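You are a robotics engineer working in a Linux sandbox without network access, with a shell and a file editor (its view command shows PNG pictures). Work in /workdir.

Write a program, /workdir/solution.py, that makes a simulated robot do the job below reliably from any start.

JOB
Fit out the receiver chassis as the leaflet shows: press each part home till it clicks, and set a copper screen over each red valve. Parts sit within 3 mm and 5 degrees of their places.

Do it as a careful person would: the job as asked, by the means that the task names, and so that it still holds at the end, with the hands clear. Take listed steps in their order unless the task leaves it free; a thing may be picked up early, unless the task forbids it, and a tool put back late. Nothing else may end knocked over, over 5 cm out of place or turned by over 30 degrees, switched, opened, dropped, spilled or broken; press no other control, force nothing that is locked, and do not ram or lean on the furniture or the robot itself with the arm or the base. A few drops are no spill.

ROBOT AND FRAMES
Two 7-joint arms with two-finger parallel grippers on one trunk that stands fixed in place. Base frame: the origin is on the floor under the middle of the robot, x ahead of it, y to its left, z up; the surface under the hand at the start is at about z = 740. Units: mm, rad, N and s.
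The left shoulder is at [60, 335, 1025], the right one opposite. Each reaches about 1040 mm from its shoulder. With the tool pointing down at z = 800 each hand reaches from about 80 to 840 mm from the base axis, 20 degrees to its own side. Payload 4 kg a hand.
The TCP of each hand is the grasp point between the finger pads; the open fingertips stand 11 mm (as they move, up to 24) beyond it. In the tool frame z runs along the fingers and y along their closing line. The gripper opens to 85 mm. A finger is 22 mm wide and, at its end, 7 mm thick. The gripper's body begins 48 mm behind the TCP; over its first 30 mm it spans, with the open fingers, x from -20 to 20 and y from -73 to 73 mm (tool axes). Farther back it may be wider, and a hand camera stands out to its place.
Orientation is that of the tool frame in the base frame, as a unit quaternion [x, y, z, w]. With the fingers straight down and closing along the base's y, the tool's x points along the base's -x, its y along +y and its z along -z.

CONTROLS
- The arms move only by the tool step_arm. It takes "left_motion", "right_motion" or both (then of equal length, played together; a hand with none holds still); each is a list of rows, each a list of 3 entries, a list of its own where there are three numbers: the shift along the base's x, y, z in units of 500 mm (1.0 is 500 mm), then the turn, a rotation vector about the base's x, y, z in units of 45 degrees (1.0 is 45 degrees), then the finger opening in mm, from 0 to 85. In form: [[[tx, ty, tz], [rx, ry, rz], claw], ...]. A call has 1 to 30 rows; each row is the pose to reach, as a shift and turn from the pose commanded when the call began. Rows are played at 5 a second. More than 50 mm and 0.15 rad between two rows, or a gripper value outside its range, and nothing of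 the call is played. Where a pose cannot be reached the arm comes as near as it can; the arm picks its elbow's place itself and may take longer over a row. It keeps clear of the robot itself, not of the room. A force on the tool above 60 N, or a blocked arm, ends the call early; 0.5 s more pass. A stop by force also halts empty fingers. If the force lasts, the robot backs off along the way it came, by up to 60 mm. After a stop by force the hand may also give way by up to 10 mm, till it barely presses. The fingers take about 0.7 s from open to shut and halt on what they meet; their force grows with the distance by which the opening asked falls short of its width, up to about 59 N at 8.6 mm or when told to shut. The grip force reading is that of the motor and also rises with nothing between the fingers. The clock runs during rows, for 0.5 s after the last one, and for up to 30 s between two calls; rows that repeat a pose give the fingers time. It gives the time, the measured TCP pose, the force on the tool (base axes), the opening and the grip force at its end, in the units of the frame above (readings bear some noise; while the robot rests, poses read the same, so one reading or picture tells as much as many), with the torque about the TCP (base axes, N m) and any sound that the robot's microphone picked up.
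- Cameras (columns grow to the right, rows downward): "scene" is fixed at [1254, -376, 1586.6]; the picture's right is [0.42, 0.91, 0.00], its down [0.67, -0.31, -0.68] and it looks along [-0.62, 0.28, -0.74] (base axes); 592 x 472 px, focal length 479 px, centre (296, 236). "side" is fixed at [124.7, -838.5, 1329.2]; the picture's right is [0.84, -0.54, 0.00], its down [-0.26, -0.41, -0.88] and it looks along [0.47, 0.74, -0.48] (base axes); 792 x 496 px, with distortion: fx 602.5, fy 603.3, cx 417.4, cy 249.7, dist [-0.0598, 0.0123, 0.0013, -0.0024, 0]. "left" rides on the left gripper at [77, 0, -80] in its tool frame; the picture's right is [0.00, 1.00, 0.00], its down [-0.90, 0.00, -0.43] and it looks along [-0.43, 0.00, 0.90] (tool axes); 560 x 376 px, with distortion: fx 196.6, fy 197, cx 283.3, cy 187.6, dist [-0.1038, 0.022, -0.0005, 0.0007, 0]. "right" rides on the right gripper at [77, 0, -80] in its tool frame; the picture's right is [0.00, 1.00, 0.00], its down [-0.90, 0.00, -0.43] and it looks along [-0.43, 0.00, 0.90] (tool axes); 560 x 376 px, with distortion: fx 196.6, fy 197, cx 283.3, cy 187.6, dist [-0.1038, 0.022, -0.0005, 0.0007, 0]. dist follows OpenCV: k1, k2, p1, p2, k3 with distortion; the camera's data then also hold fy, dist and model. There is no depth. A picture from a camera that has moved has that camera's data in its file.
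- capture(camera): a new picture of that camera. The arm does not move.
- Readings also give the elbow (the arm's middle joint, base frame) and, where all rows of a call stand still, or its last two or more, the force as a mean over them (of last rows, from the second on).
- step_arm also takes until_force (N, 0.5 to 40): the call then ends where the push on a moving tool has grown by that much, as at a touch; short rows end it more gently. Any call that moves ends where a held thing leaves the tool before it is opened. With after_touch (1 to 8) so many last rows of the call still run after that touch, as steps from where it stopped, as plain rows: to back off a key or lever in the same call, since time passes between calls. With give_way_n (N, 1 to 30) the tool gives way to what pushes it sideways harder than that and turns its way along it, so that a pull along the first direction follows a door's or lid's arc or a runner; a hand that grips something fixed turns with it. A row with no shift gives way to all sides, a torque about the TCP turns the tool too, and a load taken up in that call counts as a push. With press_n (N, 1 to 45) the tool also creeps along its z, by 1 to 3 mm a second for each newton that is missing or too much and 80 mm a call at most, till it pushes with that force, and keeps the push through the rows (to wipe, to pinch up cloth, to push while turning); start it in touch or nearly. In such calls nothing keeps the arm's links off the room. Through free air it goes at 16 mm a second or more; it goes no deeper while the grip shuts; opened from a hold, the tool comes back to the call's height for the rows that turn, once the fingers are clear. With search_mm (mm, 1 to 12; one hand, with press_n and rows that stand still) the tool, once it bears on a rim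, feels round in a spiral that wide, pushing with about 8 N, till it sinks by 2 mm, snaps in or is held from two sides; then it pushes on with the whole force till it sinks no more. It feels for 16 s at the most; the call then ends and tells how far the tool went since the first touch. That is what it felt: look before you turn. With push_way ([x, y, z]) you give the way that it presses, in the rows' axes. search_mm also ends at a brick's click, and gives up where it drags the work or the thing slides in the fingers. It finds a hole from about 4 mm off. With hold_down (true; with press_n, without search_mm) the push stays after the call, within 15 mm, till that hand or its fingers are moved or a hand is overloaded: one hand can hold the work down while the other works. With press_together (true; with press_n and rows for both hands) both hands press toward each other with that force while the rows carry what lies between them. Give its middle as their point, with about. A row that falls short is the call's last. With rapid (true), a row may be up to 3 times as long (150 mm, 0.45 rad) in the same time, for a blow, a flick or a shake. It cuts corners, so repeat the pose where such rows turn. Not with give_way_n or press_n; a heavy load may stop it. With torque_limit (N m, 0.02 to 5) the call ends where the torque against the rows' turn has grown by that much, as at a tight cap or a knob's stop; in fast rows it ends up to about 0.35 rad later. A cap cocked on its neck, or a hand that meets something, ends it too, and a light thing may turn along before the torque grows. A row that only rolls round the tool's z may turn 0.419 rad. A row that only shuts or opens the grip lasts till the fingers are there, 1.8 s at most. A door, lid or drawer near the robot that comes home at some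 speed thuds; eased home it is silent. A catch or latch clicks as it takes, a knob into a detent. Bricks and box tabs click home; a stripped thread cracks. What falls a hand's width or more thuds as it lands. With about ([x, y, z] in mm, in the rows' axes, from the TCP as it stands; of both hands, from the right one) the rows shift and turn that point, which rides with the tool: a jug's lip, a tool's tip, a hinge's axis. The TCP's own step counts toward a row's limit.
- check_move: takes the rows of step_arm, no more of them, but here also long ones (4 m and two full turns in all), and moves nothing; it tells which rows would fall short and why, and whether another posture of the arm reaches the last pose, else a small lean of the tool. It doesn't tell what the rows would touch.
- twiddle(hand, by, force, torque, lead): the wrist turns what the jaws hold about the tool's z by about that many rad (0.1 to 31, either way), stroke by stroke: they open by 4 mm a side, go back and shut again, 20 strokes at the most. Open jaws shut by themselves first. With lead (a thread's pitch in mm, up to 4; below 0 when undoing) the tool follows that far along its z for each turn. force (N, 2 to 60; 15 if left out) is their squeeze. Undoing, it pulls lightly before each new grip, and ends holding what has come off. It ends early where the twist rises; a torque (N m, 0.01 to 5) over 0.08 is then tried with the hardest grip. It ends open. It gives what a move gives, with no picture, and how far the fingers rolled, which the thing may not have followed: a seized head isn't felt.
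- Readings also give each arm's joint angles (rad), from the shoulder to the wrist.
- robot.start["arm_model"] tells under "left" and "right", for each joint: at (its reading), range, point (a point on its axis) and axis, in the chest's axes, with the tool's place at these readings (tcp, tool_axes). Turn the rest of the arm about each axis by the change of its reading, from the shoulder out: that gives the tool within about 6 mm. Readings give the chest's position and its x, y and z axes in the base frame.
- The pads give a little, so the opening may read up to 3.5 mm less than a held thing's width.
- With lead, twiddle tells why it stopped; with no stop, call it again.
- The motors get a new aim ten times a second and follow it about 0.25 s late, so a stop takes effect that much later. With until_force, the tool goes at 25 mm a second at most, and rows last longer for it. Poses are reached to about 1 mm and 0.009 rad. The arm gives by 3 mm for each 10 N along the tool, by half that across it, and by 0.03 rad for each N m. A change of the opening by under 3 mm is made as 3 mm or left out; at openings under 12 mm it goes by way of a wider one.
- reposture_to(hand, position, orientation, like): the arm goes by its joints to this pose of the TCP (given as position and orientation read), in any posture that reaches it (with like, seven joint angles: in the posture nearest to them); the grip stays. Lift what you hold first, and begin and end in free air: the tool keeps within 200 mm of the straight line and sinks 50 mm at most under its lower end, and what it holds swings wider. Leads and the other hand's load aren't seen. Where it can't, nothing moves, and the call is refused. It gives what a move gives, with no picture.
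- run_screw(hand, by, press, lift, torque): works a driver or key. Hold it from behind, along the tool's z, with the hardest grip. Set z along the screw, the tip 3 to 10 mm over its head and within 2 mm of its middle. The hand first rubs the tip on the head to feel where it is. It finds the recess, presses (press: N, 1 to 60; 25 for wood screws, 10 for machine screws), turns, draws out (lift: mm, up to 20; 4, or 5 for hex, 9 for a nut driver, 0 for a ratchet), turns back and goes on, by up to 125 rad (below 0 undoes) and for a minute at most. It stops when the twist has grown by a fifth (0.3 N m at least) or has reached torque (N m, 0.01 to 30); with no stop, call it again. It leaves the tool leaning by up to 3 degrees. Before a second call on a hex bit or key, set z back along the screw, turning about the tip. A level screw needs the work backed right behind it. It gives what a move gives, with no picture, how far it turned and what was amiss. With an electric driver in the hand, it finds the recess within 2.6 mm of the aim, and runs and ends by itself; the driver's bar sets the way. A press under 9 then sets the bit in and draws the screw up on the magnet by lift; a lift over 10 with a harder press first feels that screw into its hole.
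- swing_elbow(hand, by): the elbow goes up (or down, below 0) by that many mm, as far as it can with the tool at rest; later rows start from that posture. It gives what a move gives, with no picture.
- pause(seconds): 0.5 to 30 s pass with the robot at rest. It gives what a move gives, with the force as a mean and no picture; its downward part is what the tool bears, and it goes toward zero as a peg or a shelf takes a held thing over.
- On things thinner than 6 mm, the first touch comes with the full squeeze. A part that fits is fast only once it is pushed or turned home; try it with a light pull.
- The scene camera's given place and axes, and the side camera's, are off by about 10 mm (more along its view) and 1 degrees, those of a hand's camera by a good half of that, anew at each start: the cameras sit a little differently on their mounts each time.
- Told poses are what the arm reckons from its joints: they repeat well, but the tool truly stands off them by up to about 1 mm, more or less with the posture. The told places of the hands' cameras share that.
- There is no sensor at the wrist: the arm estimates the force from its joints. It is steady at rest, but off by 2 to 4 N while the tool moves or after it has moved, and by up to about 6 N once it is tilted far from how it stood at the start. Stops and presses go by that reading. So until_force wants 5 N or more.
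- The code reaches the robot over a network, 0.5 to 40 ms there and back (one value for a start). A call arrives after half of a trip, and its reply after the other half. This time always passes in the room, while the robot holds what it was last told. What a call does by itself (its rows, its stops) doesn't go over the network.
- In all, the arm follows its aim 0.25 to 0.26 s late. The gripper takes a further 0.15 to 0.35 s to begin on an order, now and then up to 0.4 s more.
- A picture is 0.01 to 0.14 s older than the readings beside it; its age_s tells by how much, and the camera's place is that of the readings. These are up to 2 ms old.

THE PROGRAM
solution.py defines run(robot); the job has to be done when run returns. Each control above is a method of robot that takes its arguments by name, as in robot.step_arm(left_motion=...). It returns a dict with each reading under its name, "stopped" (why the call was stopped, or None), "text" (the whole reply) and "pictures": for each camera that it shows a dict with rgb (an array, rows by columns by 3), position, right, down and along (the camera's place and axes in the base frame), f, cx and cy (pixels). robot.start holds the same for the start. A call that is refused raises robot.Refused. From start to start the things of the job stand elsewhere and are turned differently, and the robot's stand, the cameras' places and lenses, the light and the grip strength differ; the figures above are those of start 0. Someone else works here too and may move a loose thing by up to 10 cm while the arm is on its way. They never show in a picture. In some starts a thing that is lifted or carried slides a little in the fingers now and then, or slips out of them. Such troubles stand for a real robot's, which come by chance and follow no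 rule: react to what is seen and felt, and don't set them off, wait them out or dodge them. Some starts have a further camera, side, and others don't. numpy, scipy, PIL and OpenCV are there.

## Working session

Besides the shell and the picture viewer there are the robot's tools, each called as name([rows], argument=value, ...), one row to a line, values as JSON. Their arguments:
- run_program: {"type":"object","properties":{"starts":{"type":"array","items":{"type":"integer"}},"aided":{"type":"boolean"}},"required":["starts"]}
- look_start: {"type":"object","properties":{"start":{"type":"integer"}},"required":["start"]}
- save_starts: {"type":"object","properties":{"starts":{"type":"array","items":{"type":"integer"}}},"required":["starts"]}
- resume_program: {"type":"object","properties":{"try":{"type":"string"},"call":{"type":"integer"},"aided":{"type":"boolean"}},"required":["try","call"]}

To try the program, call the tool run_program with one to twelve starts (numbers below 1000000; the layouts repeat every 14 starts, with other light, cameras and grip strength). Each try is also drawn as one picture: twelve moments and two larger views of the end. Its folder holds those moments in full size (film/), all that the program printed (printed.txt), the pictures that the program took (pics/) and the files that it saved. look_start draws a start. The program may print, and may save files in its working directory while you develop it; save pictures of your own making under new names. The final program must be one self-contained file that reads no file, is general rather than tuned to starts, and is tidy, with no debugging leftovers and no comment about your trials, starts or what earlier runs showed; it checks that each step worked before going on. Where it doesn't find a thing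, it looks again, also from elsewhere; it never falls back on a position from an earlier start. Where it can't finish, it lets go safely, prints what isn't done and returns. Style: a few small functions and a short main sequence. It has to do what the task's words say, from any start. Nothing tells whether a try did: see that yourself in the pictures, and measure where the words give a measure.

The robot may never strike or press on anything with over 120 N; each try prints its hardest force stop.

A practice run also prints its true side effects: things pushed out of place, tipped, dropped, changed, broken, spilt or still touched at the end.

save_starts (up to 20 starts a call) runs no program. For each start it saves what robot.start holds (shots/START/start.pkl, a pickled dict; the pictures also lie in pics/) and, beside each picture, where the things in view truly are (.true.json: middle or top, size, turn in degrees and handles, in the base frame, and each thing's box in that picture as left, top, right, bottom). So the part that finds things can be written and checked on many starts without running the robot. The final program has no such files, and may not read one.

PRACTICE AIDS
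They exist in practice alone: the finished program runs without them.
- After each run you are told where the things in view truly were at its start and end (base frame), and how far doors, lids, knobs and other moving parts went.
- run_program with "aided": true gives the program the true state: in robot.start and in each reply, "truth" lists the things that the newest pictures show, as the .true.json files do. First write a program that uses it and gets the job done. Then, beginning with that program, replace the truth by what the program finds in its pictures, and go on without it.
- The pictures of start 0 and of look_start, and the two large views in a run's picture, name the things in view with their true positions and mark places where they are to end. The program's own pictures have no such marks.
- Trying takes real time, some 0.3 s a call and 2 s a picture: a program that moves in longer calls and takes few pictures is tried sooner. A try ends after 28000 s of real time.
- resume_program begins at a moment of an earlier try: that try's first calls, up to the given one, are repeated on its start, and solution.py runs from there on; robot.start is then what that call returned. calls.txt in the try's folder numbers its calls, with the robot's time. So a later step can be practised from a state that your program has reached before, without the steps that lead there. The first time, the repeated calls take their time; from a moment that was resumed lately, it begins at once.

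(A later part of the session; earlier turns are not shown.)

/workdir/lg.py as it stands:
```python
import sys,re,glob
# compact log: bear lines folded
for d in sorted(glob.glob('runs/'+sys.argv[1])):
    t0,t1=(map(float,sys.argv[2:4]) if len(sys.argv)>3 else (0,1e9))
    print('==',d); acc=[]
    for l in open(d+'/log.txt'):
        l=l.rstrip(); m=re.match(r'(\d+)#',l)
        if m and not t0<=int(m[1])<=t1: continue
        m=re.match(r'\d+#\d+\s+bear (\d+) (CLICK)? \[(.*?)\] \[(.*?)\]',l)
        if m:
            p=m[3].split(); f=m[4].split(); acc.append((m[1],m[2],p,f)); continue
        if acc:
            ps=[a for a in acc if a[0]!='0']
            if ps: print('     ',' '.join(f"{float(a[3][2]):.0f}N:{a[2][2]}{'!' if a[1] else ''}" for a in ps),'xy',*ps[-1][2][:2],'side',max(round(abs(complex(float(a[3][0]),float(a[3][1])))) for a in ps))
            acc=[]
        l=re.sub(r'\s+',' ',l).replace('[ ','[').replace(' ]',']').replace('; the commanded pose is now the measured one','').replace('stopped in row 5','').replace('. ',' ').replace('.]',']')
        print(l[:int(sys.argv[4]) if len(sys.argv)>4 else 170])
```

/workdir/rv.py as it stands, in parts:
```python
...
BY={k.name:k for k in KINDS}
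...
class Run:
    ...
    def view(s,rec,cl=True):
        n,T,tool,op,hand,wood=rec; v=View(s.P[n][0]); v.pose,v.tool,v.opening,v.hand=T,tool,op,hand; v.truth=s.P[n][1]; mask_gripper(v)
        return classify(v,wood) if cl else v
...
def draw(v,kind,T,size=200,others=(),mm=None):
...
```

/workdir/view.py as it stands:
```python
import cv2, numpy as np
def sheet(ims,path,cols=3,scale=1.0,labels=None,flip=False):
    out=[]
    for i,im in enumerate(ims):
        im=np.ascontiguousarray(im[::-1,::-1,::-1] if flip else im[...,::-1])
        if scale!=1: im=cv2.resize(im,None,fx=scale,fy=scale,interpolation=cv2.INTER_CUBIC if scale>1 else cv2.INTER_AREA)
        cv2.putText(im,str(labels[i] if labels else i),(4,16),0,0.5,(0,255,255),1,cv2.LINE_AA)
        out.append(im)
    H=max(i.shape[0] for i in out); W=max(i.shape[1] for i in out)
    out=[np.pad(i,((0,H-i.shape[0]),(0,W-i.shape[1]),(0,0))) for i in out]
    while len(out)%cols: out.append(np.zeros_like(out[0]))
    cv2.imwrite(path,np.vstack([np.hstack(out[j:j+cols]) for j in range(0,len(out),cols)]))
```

```bash
cd /workdir && export OMP_NUM_THREADS=1 OPENBLAS_NUM_THREADS=1; sed -n '/^178#/,/^213#103 seat/p' runs/012_start118/log.txt | cut -c1-200; sed -n 86,104p runs/012_start118/calls.txt; python lg.py '012_start119'; python lg.py '012_start12[01]'
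```

```text
178#80   width 15.7 [0.2 0.3 0.2] [0.5 1.7 0.9]
200#90   down  [-0.6  0.3  9. ] [-0.1 -0.6 -0.3] [-1.1 -0.6  2.1] 15.7
201#91     bear 12  [-0.7 -0.   4.6] [-0.7  0.8  0.1] [-1.4 -0.4  4. ] [-0.  -0.   0.1]
202#92     bear 12  [-1.1 -0.2  1.9] [-0.5  3.   5.2] [-2.3 -1.  -1. ] [ 0.3 -0.3  0.1]
203#93     bear 12  [-1.2 -0.3  1.6] [-0.5  1.3 12.1] [-2.9 -0.7 -5.8] [ 0.6 -0.7 -0.1]
204#94     bear 42  [-1.  -1.   0.7] [-3.3 -1.2 19.4] [ -3.6  -1.1 -10.8] [ 0.9 -0.9  0.1]
205#95     bear 42  [-1.2 -1.1  0.4] [-0.5 -1.7 25.4] [ -5.2  -1.3 -15.8] [ 1.3 -1.3  0. ]
206#96     bear 42  [-1.2 -1.1 -0.2] [-1.8 -4.5 34. ] [ -5.9  -1.5 -20.8] [ 1.6 -1.7  0.2]
207#97     bear 42  [-1.6 -1.9 -1.5] [-2.2 -4.1 38.7] [ -6.7  -3.1 -25.8] [ 2.  -1.9  0.2]
208#98     bear 42  [-1.8 -3.1 -3.6] [-3.1 -3.9 39.5] [ -7.   -3.9 -28.6] [ 2.2 -1.9  0.1]
208#99     bear 42 CLICK [-2.4 -5.3 -7.7] [-4.5 -6.6 40.9] [ -7.6  -4.2 -30.9] [ 2.2 -2.   0. ]
210#100     bear 0 CLICK [ -3.5 -11.   -5.8] [-7.3 -8.7  9.6] [-2.4 -5.3 -7.7] [-0.2 -0.1  0.3]
213#102 STOP step_arm stopped in row 4 (right hand): the held thing left the tool; the commanded pose is now the measured one [-0.122, 0.979, -0.14, 1.878, -1.59, 0.895, -0.326] [-0.12, 0.953, -0.14, 
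213#103   chassis [ 7.6  2.1 -0. ] 8.94 30 26
213#103   seat [0. 0. 0.] tilt [0.8 0.3] q 0.01 
213#103 square can right fit [ 628.1 -271.6  781.6] axis [-0.  0. 10.] angle -15.00 [-1.1  0.  52.9] 0.07
224#109   close [-2.4  0.5 -0.3] 0.00 q 0.40 0.28 | true [2.2 0.1 0.7] tilt 0
224#109   MISHAP the part is not where it was
234#118   near: square can [ 628.2 -271.2  781.3] [ 0.  0. 10.] 0.69 | true [-0.2  0.2  0.7] tilt 0
234#118   looked 3 missing []
234#118 square can right fit [ 628.2 -271.2  781.3] axis [ 0.  0. 10.] angle 15.00 [-3.6  0.  62.9] 0.09
240#123   close [ 0.1 -0.8 -0. ] 0.00 q 0.77 0.82 | true [-0.3  1.   0.7] tilt 0
246#126   width 31.9 [0.2 0.3 0.6] [0.9 0.8 2.2]
256#131   down  [0.2 0.2 1.9] [-0.3 -0.5  2. ] [0.1 1.2 0.7] 31.9
256#132     bear 12  [-0.3 -0.1  1.8] [-0.5  0.7  6.9] [-0.9 -0.6 -3.1] [ 0.4 -0.3 -0.2]
257#133     bear 12  [-0.5 -0.4  1.9] [-0.4  0.1 10.8] [-1.6 -1.1 -6.9] [ 0.6 -0.5 -0.2]
258#134     bear 12  [-0.4 -0.3  1.8] [-0.4 -0.9 12.1] [-1.7 -1.2 -8.6] [ 0.5 -0.6 -0.2]
259#135     bear 42  [-0.5 -0.5  1.6] [-1.7 -0.6 17.1] [ -2.6  -1.8 -13.6] [ 0.8 -0.6 -0.2]
260#136     bear 42 CLICK [-0.4  0.1  0.7] [-0.5 -0.3 22.4] [ -3.5  -2.3 -18.6] [ 0.8 -0.6 -0.3]
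262#137     bear 0 CLICK [-0.3  0.3  0.7] [1.  1.9 1.1] [-0.4  0.1  0.7] [ 0.6 -0.3 -0.1]
267#141   chassis [ 0.7  0.1 -0. ] 0.73 236 269
267#141   seat [ 0. -0.  0.] tilt [ 0.4 -0.5] q 0.86 | true [-0.3  0.2  0.8] tilt 0
267#141 square can left fit [615.1 365.  781.6] axis [-0. -0. 10.] angle 15.00 [ 1.4  0.  62.9] 0.37
288#151   close [-0.1  1.2 -0.4] 0.00 q 0.75 0.79 | true [ 0.1 -1.2  0.7] tilt 0
294#154   width 31.9 [ 0.3 -0.   0.3] [-0.5 -2.6  1. ]
306#161   down  [ 0.7 -0.   5.9] [-0.3  1.6  0. ] [ 1.9 -2.2 -0.7] 31.9
307#162     bear 12  [-0.4  0.7  2.4] [ 2.4 -0.3 -0.5] [-0.6  0.7  0.9] [-0.2 -0.1  0.2]
308#163     bear 12  [-0.5  0.7  2.2] [1.7 0.5 5.9] [-1.1  1.1 -4.1] [-0.2 -0.3  0.2]
308#164     bear 12  [-0.5  0.5  2.2] [-0.1  1.6 12. ] [-1.7  1.4 -8.4] [-0.2 -0.3  0.1]
309#165     bear 42  [-0.6  0.5  2.1] [-0.4  2.4 18. ] [ -2.6   2.  -13.4] [-0.4 -0.4  0.2]
310#166     bear 42  [-0.5  0.4  2. ] [-1.5  2.8 23.8] [ -3.4   2.9 -18.4] [-0.4 -0.6  0.3]
311#167     bear 42  [-0.8  0.5  1.7] [-0.7  2.1 30.4] [ -4.2   4.1 -23.4] [-0.8 -1.   0.2]
312#168     bear 42 CLICK [-0.3  0.6  0.6] [ 0.3  0.7 35.2] [ -5.    4.9 -28.4] [-1.1 -0.9  0.1]
314#169     bear 0 CLICK [-0.1  0.3  0.6] [ 3.8 -1.5  0.3] [-0.3  0.6  0.6] [-0.6 -0.4 -0. ]
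318#173   chassis [0.2 0.4 0. ] 0.52 153 160
318#173   seat [0. 0. 0.] tilt [-0.   0.9] q 0.74 | true [-0.3  0.2  0.8] tilt 0
318#173 blue coil left fit [424.6 460.6 754.9] axis [ 7.3  6.9 -0. ] angle -60.00 [-15.7   0.   38.5] 2.00
329#180   close [-0.3  0.3  0. ] 0.28 q 0.85 0.93 | true [0.7 0.1 0. ] tilt 90
335#183   width 29.9 [ 0.5  0.2 -0.2] [ 2.4 -1.1  0. ]
350#189   down  [0.5 0.3 2. ] [-0.5  0.1  0.9] [ 1.1 -2.2  3.2] 29.6
351#190     bear 12  [0.3 0.2 1.8] [-0.8  1.   8.4] [-0.9  0.5 -3. ] [ 0.4 -0.5  0.2]
352#191     bear 12  [0.1 0.2 1.7] [ 1.2  0.6 13.5] [-1.8  0.6 -6. ] [ 0.3 -0.8  0.2]
353#192     bear 42  [-0.5  0.1  1.2] [-0.8  0.4 20.4] [ -3.    0.9 -11. ] [ 0.2 -1.6 -0.1]
354#193     bear 42  [-0.7 -0.   0.9] [-1.4  0.8 26.3] [ -4.    1.2 -16. ] [ 0.4 -2.1  0. ]
355#194     bear 42 CLICK [-0.   0.7  0.1] [-1.6  2.4 34.2] [ -4.9   1.5 -21. ] [ 0.7 -2.1  0.2]
356#195     bear 0 CLICK [0.4 0.6 0.7] [2.3 0.1 4.3] [-0.   0.7  0.1] [ 0.3 -0.8 -0. ]
360#199   chassis [-17.   6.  -0.] 20.56 25 3
360#199   seat [0.  0.  0.2] tilt [2.9 2.3] q 0.73 | true [-0.2  0.2  0. ] tilt 0
369#203 done ['large knob', 'small knob', 'small knob', 'fuse', 'capacitor', 'capacitor', 'green coil', 'red valve', 'red valve', 'copper screen', 'copper screen', 'gold valve', 'clear valve', 'clear 
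86 191.4 s reposture_to
87 194.4 s reposture_to
88 196.4 s reposture_to
89 198.5 s step_arm
90 200.5 s step_arm
91 201.4 s step_arm
92 202.3 s step_arm
93 203.2 s step_arm
94 204.2 s step_arm
95 205.1 s step_arm
96 206.0 s step_arm
97 206.9 s step_arm
98 207.6 s step_arm
99 208.3 s step_arm
100 209.7 s step_arm
101 211.2 s step_arm
102 213.0 s step_arm
103 213.0 s capture
104 215.2 s step_arm
== runs/012_start119
15#5 chassis [638 -53 784] 317
88#48 calibrated 9 0.28 [4 3.5 0.1 -2.1 -4.7 -6.2 0.5 -0.2 -0.2 -0.7 -1 0 2.1 0.3 -0.7 -0 3.3 -2.7 -17.6 -0.9 0.1 0.5 1.5 -0.2 -0.5 1.3 0 -0.3 -0.1]
88#48 explored [642 -49.5 784] 0.03 [1, -1] True missing ['lamp'] [8.9 8.2 7.8 8.8 7.4 7.6 8.6 9.2 9.2 7.1 6.4 7.7 7.8 9.1 9.1 8.3 7.4]
88#48 large knob left fit [442.3 291.1 751] axis [0 0 10] angle 0.00 [-2.5 0 27.6] 1.24
126#53 close [-0.3 0.1 0] 0.00 q 0.85 0.83 | true [1 -0.2 0] tilt 0
132#56 width 41.6 [-0.1 -0 0.3] [1.2 -0.2 0.5]
143#62 down [-0.3 -0.2 1.4] [0.3 0 0.3] [0.9 0.4 0.4] 41.6
      7N:1.3 12N:1.2 17N:1.1 25N:0.4! xy -0.8 0.3 side 4
153#71 chassis [-0.2 0.1 0] 0.22 244 258
153#71 seat [-0 0 0.1] tilt [-1.6 0.6] q 0.80 | true [0 -0.4 0] tilt 0
153#71 capacitor left fit [478.7 -65.7 755] axis [-10 0.3 -0] angle -45.00 [-14.4 0 41.9] 1.64
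166#77 close [-0.4 0.3 -0] 0.70 q 0.82 0.93 | true [0.8 -0.6 0] tilt 90
172#80 width 30.0 [-0.3 -0.2 -0.1] [1.4 -3.4 -0.3]
188#88 down [0.1 0.2 2.1] [-0.9 -1.7 1.8] [0.7 0.2 -0.1] 30.0
      7N:1.9 11N:1.8 12N:1.8 17N:1.4 22N:1.3 28N:1. 31N:0.1! xy -0.9 0.6 side 4
200#100 chassis [-0.5 -0.1 -0] 0.67 93 124
200#100 seat [-0 -0 -0.1] tilt [-1.2 1.1] q 0.44 | true [-0.1 -0.5 0.2] tilt 0
200#100 square can left fit [626.5 275.3 781.5] axis [0 0 10] angle 0.00 [2.5 0 63.7] 0.00
207#105 close [-0.1 -0.8 -0.2] 0.01 q 0.79 0.82 | true [0.5 0.6 0.7] tilt 0
213#108 width 32.1 [-0 -0.2 -0.1] [1.6 -0.2 2]
225#114 down [-0 -0.4 1.7] [-0.8 -1.6 1.5] [0.8 1.8 -0.1] 32.1
      7N:1.6 12N:1.5 16N:1.5 20N:0.4! xy -0.2 -0.3 side 5
235#123 chassis [-0.2 0.1 -0] 0.36 294 299
235#123 seat [-0 0 0] tilt [-0.1 -1.4] q 0.84 | true [-0 -0.5 0.8] tilt 0
235#123 square can right fit [627.4 -374.1 781.4] axis [-0 0 10] angle 0.00 [-2.5 0 58.7] 0.30
253#133 close [0.2 1.6 -0.2] 0.00 q 0.73 0.80 | true [-0.6 -2.5 0.7] tilt 0
259#136 width 32.1 [-0.2 0 -0.5] [-1.2 0.7 -0.1]
269#141 down [-0.1 0.3 1.2] [-1.2 -1 0.4] [0.1 1.9 1.3] 32.1
      7N:1.1 12N:1. 17N:1. 24N:1.3 30N:-0.1! xy -0.7 0.3 side 2
280#151 chassis [0.6 0.2 -0] 0.61 161 165
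280#151 seat [0 0 0] tilt [0.4 1.2] q 0.80 | true [-0.1 -0.5 0.8] tilt 0
287#153 done ['small knob', 'small knob', 'fuse', 'lamp', 'capacitor', 'blue coil', 'green coil', 'red valve', 'red valve', 'copper screen', 'copper screen', 'gold valve'
== runs/012_start120
11#4 chassis [650 52 784] 365
87#47 calibrated 11 0.25 [-7.8 -1.8 0 5.4 2.3 -4.9 0.2 0.8 -0.8 -1.3 -0.6 -0.3 1.1 -0.3 -0.1 -0.2 1.9 -1.4 -3.3 0.9 -0.4 -0 -0.5 -0.4 0.7 -0.3 -0.5 -0.6 -0]
87#47 explored [642.2 50.2 784] 0.01 [1, -1] True missing [] [8.7 8.5 8.4 8.8 8.6 7.4 7.4 9.4 7.6 6.8 6.7 7.4 7.5 9 8.7 9.7 8.4 8.3]
87#47 square can right fit [626.7 -274.9 781.6] axis [-0 -0 10] angle 15.00 [-3.6 0 42.9] 0.07
129#53 close [0.7 0.5 -0.3] 0.00 q 0.72 0.77 | true [-0.4 -0.6 0.7] tilt 0
134#56 width 32.0 [-0.2 -0.2 0.2] [-0.5 0.1 1.7]
147#62 down [0.4 -0.3 6.3] [-1.9 -0.5 0.7] [0 -0.2 0.2] 32.0
      0N:2.3 6N:2. 10N:1.9 13N:1.9 18N:1.6 23N:1.4 27N:0.4! xy -0.5 -0.6 side 4
159#74 chassis [-0 0 -0] 0.05 339 340
159#74 seat [-0 -0 0.1] tilt [-0.6 -0.1] q 0.85 | true [-0.2 -0.2 0.8] tilt 0
159#74 square can left fit [626.1 392.9 781.6] axis [0 -0 10] angle 15.00 [-3.6 0 42.9] 0.37
180#84 close [-0.2 -0.6 -0.3] 0.01 q 0.64 0.54 | true [0.1 -0.2 0.7] tilt 0
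186#87 width 32.0 [0.1 0.3 -0.1] [-1.1 0.9 0.6]
199#94 down [0 -0.1 1.7] [-0.3 -0.5 0.4] [1.5 0.7 -1] 32.0
      6N:1.7 11N:1.6 13N:1.5 19N:1.4 22N:0.3! xy 0.2 0. side 2
209#104 chassis [-0.2 -0.1 0] 0.28 295 299
209#104 seat [-0 0 0] tilt [-0.5 -0] q 0.87 | true [-0.2 -0.2 0.8] tilt 0
209#104 red valve left fit [622.6 318 790.3] axis [-0 0 10] angle 0.00 [2.5 0 64.8] 0.00
218#110 close [-0.8 0.2 -0.3] 0.00 q 0.88 0.88 | true [0.3 -1.1 -0] tilt 0
223#113 width 30.7 [-0.1 -0.2 -0.2] [0.4 1.3 0.8]
233#118 down [0.4 -0.2 7.3] [-0.8 0.4 0.3] [-0.6 2.1 -0.3] 30.7
      5N:6.5 9N:4.7 12N:3.8 14N:0.2! xy -0.4 0.1 side 2
243#127 chassis [-0.3 0.2 0] 0.41 240 252
243#127 seat [0 -0 -0] tilt [-1 0.7] q 0.84 | true [-0.2 -0.2 0] tilt 0
243#127 copper screen left fit [457.3 247.3 776.9] axis [-0 0 10] angle 0.00 [-0 0 67.6] 0.00
255#132 close [0 -0.5 0.1] 0.00 q 0.07 0.21 | true [-15.3 -25.8 0] tilt 0
255#132 MISHAP the part is not where it was
264#141 near: copper screen [442.2 221.1 777] [-0 0 -10] 0.75 | true [-0.2 -0.1 -0] tilt 0
264#141 looked 3 missing []
264#141 copper screen left fit [442.2 221.1 777] axis [0 -0 10] angle 0.00 [2.5 0 47.6] 0.04
276#146 close [0.2 -0.1 -0] 0.01 q 0.79 0.73 | true [-0.4 0 0] tilt 0
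282#149 width 42.4 [0.2 0.4 -0.1] [0.5 0.2 0]
297#155 down [0.3 -0.2 -0.1] [-1.1 0.4 0.9] [0.3 0.9 -1.9] 42.4
      8N:-0.1 12N:-0. xy 0.2 -0.1 side 1
305#162 chassis [0.1 -0.4 0] 0.42 132 136
305#162 seat [-0 0 0] tilt [-0.4 -0.4] q 0.48 | true [-0.2 -0.2 0] tilt 0
312#164 done ['large knob', 'small knob', 'small knob', 'fuse', 'lamp', 'capacitor', 'capacitor', 'blue coil', 'green coil', 'red valve', 'copper screen', 'gold valve', '
== runs/012_start121
14#4 chassis [644.5 -58.9 784] 360
90#48 calibrated 11 0.30 [-2.6 8.7 -0.1 -5.5 0.6 -5.3 -0.3 0.2 0.8 0.4 1.5 1.9 0.8 1 0.1 0 -5.1 -5.4 -4.3 0.9 -0.2 1.1 1 2.6 1.5 -1.3 0.2 0.5 -0.2]
90#48 explored [641.9 -50.1 784] -0.03 [1, -1] True missing [] [9 7.8 8.1 7.7 7.1 7.8 8.6 8 7 6.6 5.8 7.2 7 9.3 8.6 8.7 7.6 7.8]
90#48 capacitor right detour [501.5 -540.7 755] axis [10 -0.7 -0] angle 90.00 [-16.4 0 15] 3.93
132#55 close [-0.5 0.2 -0.1] 0.42 q 0.65 0.79 | true [-0.1 -0.4 0] tilt 90
138#58 width 30.0 [0.3 0.6 -0] [1.9 0.1 0.5]
156#64 down [0.9 -0.2 -0.1] [-0.7 0.3 0.8] [0.2 0.5 -0.2] 30.0
169#74 near: capacitor [531.6 -623.4 755] [-8.5 5.2 -0] 0.87 | true [-0.6 0.4 0] tilt 90
169#74 looked 3 missing []
169#74 capacitor right fit [531.6 -623.4 755] axis [-8.5 5.2 -0] angle 60.00 [-15.7 0 37] 2.14
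180#80 close [0 0 -0.1] 0.41 q 0.83 0.81 | true [-0.6 0.4 0.1] tilt 90
186#83 width 29.6 [0.6 0.4 -0.1] [1.5 2.3 -1.9]
203#90 down [-0.2 -0.6 -0] [0.4 0.2 0.7] [0.1 1.3 -4] 29.6
      7N:-0.2 12N:-0.3 17N:-0.6 23N:-1.6! xy -0.7 -0.9 side 2
212#99 chassis [-0.2 0.3 0] 0.35 215 215
212#99 seat [-0 -0 -0.1] tilt [-0.1 0.1] q 0.78 | true [0.1 0.2 0.2] tilt 0
212#99 square can right fit [630.4 -366.4 781.5] axis [-0 0 10] angle 0.00 [2.5 0 58.7] 0.00
220#107 close [-0.3 -1.8 -0.2] 0.00 q 0.66 0.68 | true [-0.1 1.2 0.7] tilt 0
226#110 width 32.0 [0.3 -0.4 0.1] [0.8 0.3 -0.4]
238#117 down [0.1 -0 5.8] [0.5 -1.4 0.6] [-0.2 1.7 -0.8] 32.0
      1N:1.7 8N:1.5 12N:1.4 18N:1.3 21N:0.! xy -0.5 0. side 1
248#127 chassis [0.1 -0.3 -0] 0.29 297 316
248#127 seat [-0 0 0] tilt [0 -1.1] q 0.81 | true [0.1 0.1 0.8] tilt 0
248#127 square can left fit [639.1 275.8 781.4] axis [-0 -0 10] angle -15.00 [-1.1 0 42.9] 0.38
268#137 close [0.2 -1.1 -0] 0.00 q 0.77 0.82 | true [-0.3 1.2 0.7] tilt 0
274#140 width 32.0 [-0.1 -0.1 -0.2] [0 0.4 2.4]
278#144 REFUSED reposture_to it found no way there; nothing moved [-0.337, 0.771, -0.604, 1.218, 0.199, 1.145, -1.765] [0.63, 1.06, -0.54, 0.56, 0.7, 1.35, 2.2]
284#146 REFUSED reposture_to it found no way there; nothing moved [0.148, 0.911, -0.565, 0.892, 0.443, 1.244, 0.222] [0.63, 1.06, -0.54, 0.56, 0.7, 1.35, 2.2]
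297#151 down [0.6 0.1 1.4] [-0.3 -0.2 1.8] [0 0.3 0.8] 32.0
      6N:1.3 10N:1.5 13N:1.4 18N:1.3 22N:1.2 26N:0.! xy 0.2 0.3 side 2
310#162 chassis [0.2 1 0] 1.19 160 220
310#162 seat [-0 0 -0] tilt [1.9 0.4] q 0.77 | true [0.2 0.1 0.8] tilt 0
310#162 clear valve left fit [710.6 223.2 763.4] axis [-3.6 9.3 0] angle -30.00 [-9.4 0 71.6] 0.92
326#170 close [0.8 1.6 0] 1.49 q 0.69 0.79 | true [-0.4 -1.9 0.6] tilt 90
331#173 width 30.4 [-0.7 -0.5 0] [-0.6 2 4]
350#181 down [-1 1 9] [-1.9 1.1 0] [-0.7 0.7 2.7] 30.4
      5N:8.5 8N:5.3 10N:4.7 12N:4.2 12N:0.2! xy -2.3 1.2 side 4
360#191 chassis [-0.2 0.9 -0] 1.04 101 167
360#191 seat [0 0 0] tilt [-2.1 2.3] q 0.51 | true [0.1 0.2 0] tilt 1
367#193 done ['large knob', 'small knob', 'small knob', 'fuse', 'lamp', 'capacitor', 'blue coil', 'green coil', 'red valve', 'red valve', 'copper screen', 'copper screen'
```

View /workdir/runs/012_start118/film.png

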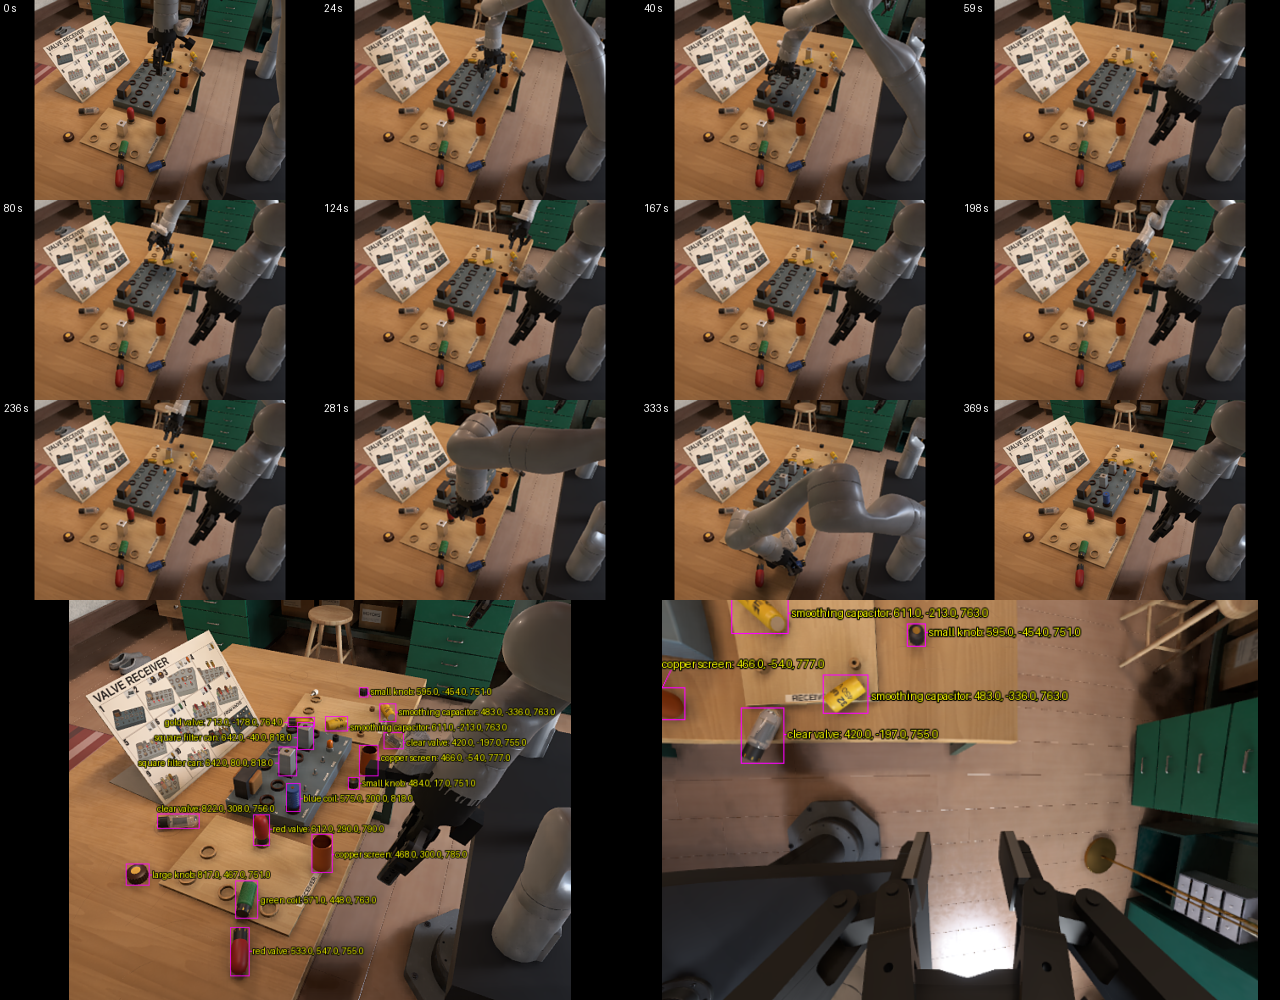

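```bash
cd /workdir && export OMP_NUM_THREADS=1 OPENBLAS_NUM_THREADS=1; cat > rv2.py <<'E'
from rv import *
# python rv2.py 'GLOB' tags [kinds] [cols]
ims=[];lab=[]
for d in sorted(glob.glob('runs/'+sys.argv[1])):
    R=Run(d[5:])
    for f in R.F:
        if f['tag'] in sys.argv[2].split(',') and (len(sys.argv)<4 or any(k in f['kind'] for k in sys.argv[3].split(','))):
            for r in f['views'][-2:]:
                ims.append(draw(R.view(r,False),BY[f['kind']],f['T'],size=170,others=[f['nominal']] if 'nominal' in f else [f['seat']] if 'seat' in f else [])); lab.append(f"{d[-3:]} {f['t']:.0f}")
sheet(ims[:64],'tmp/a.png',min(8,len(ims)),labels=lab)
E
python rv2.py '012*' seat
```

```text
(no output)
```

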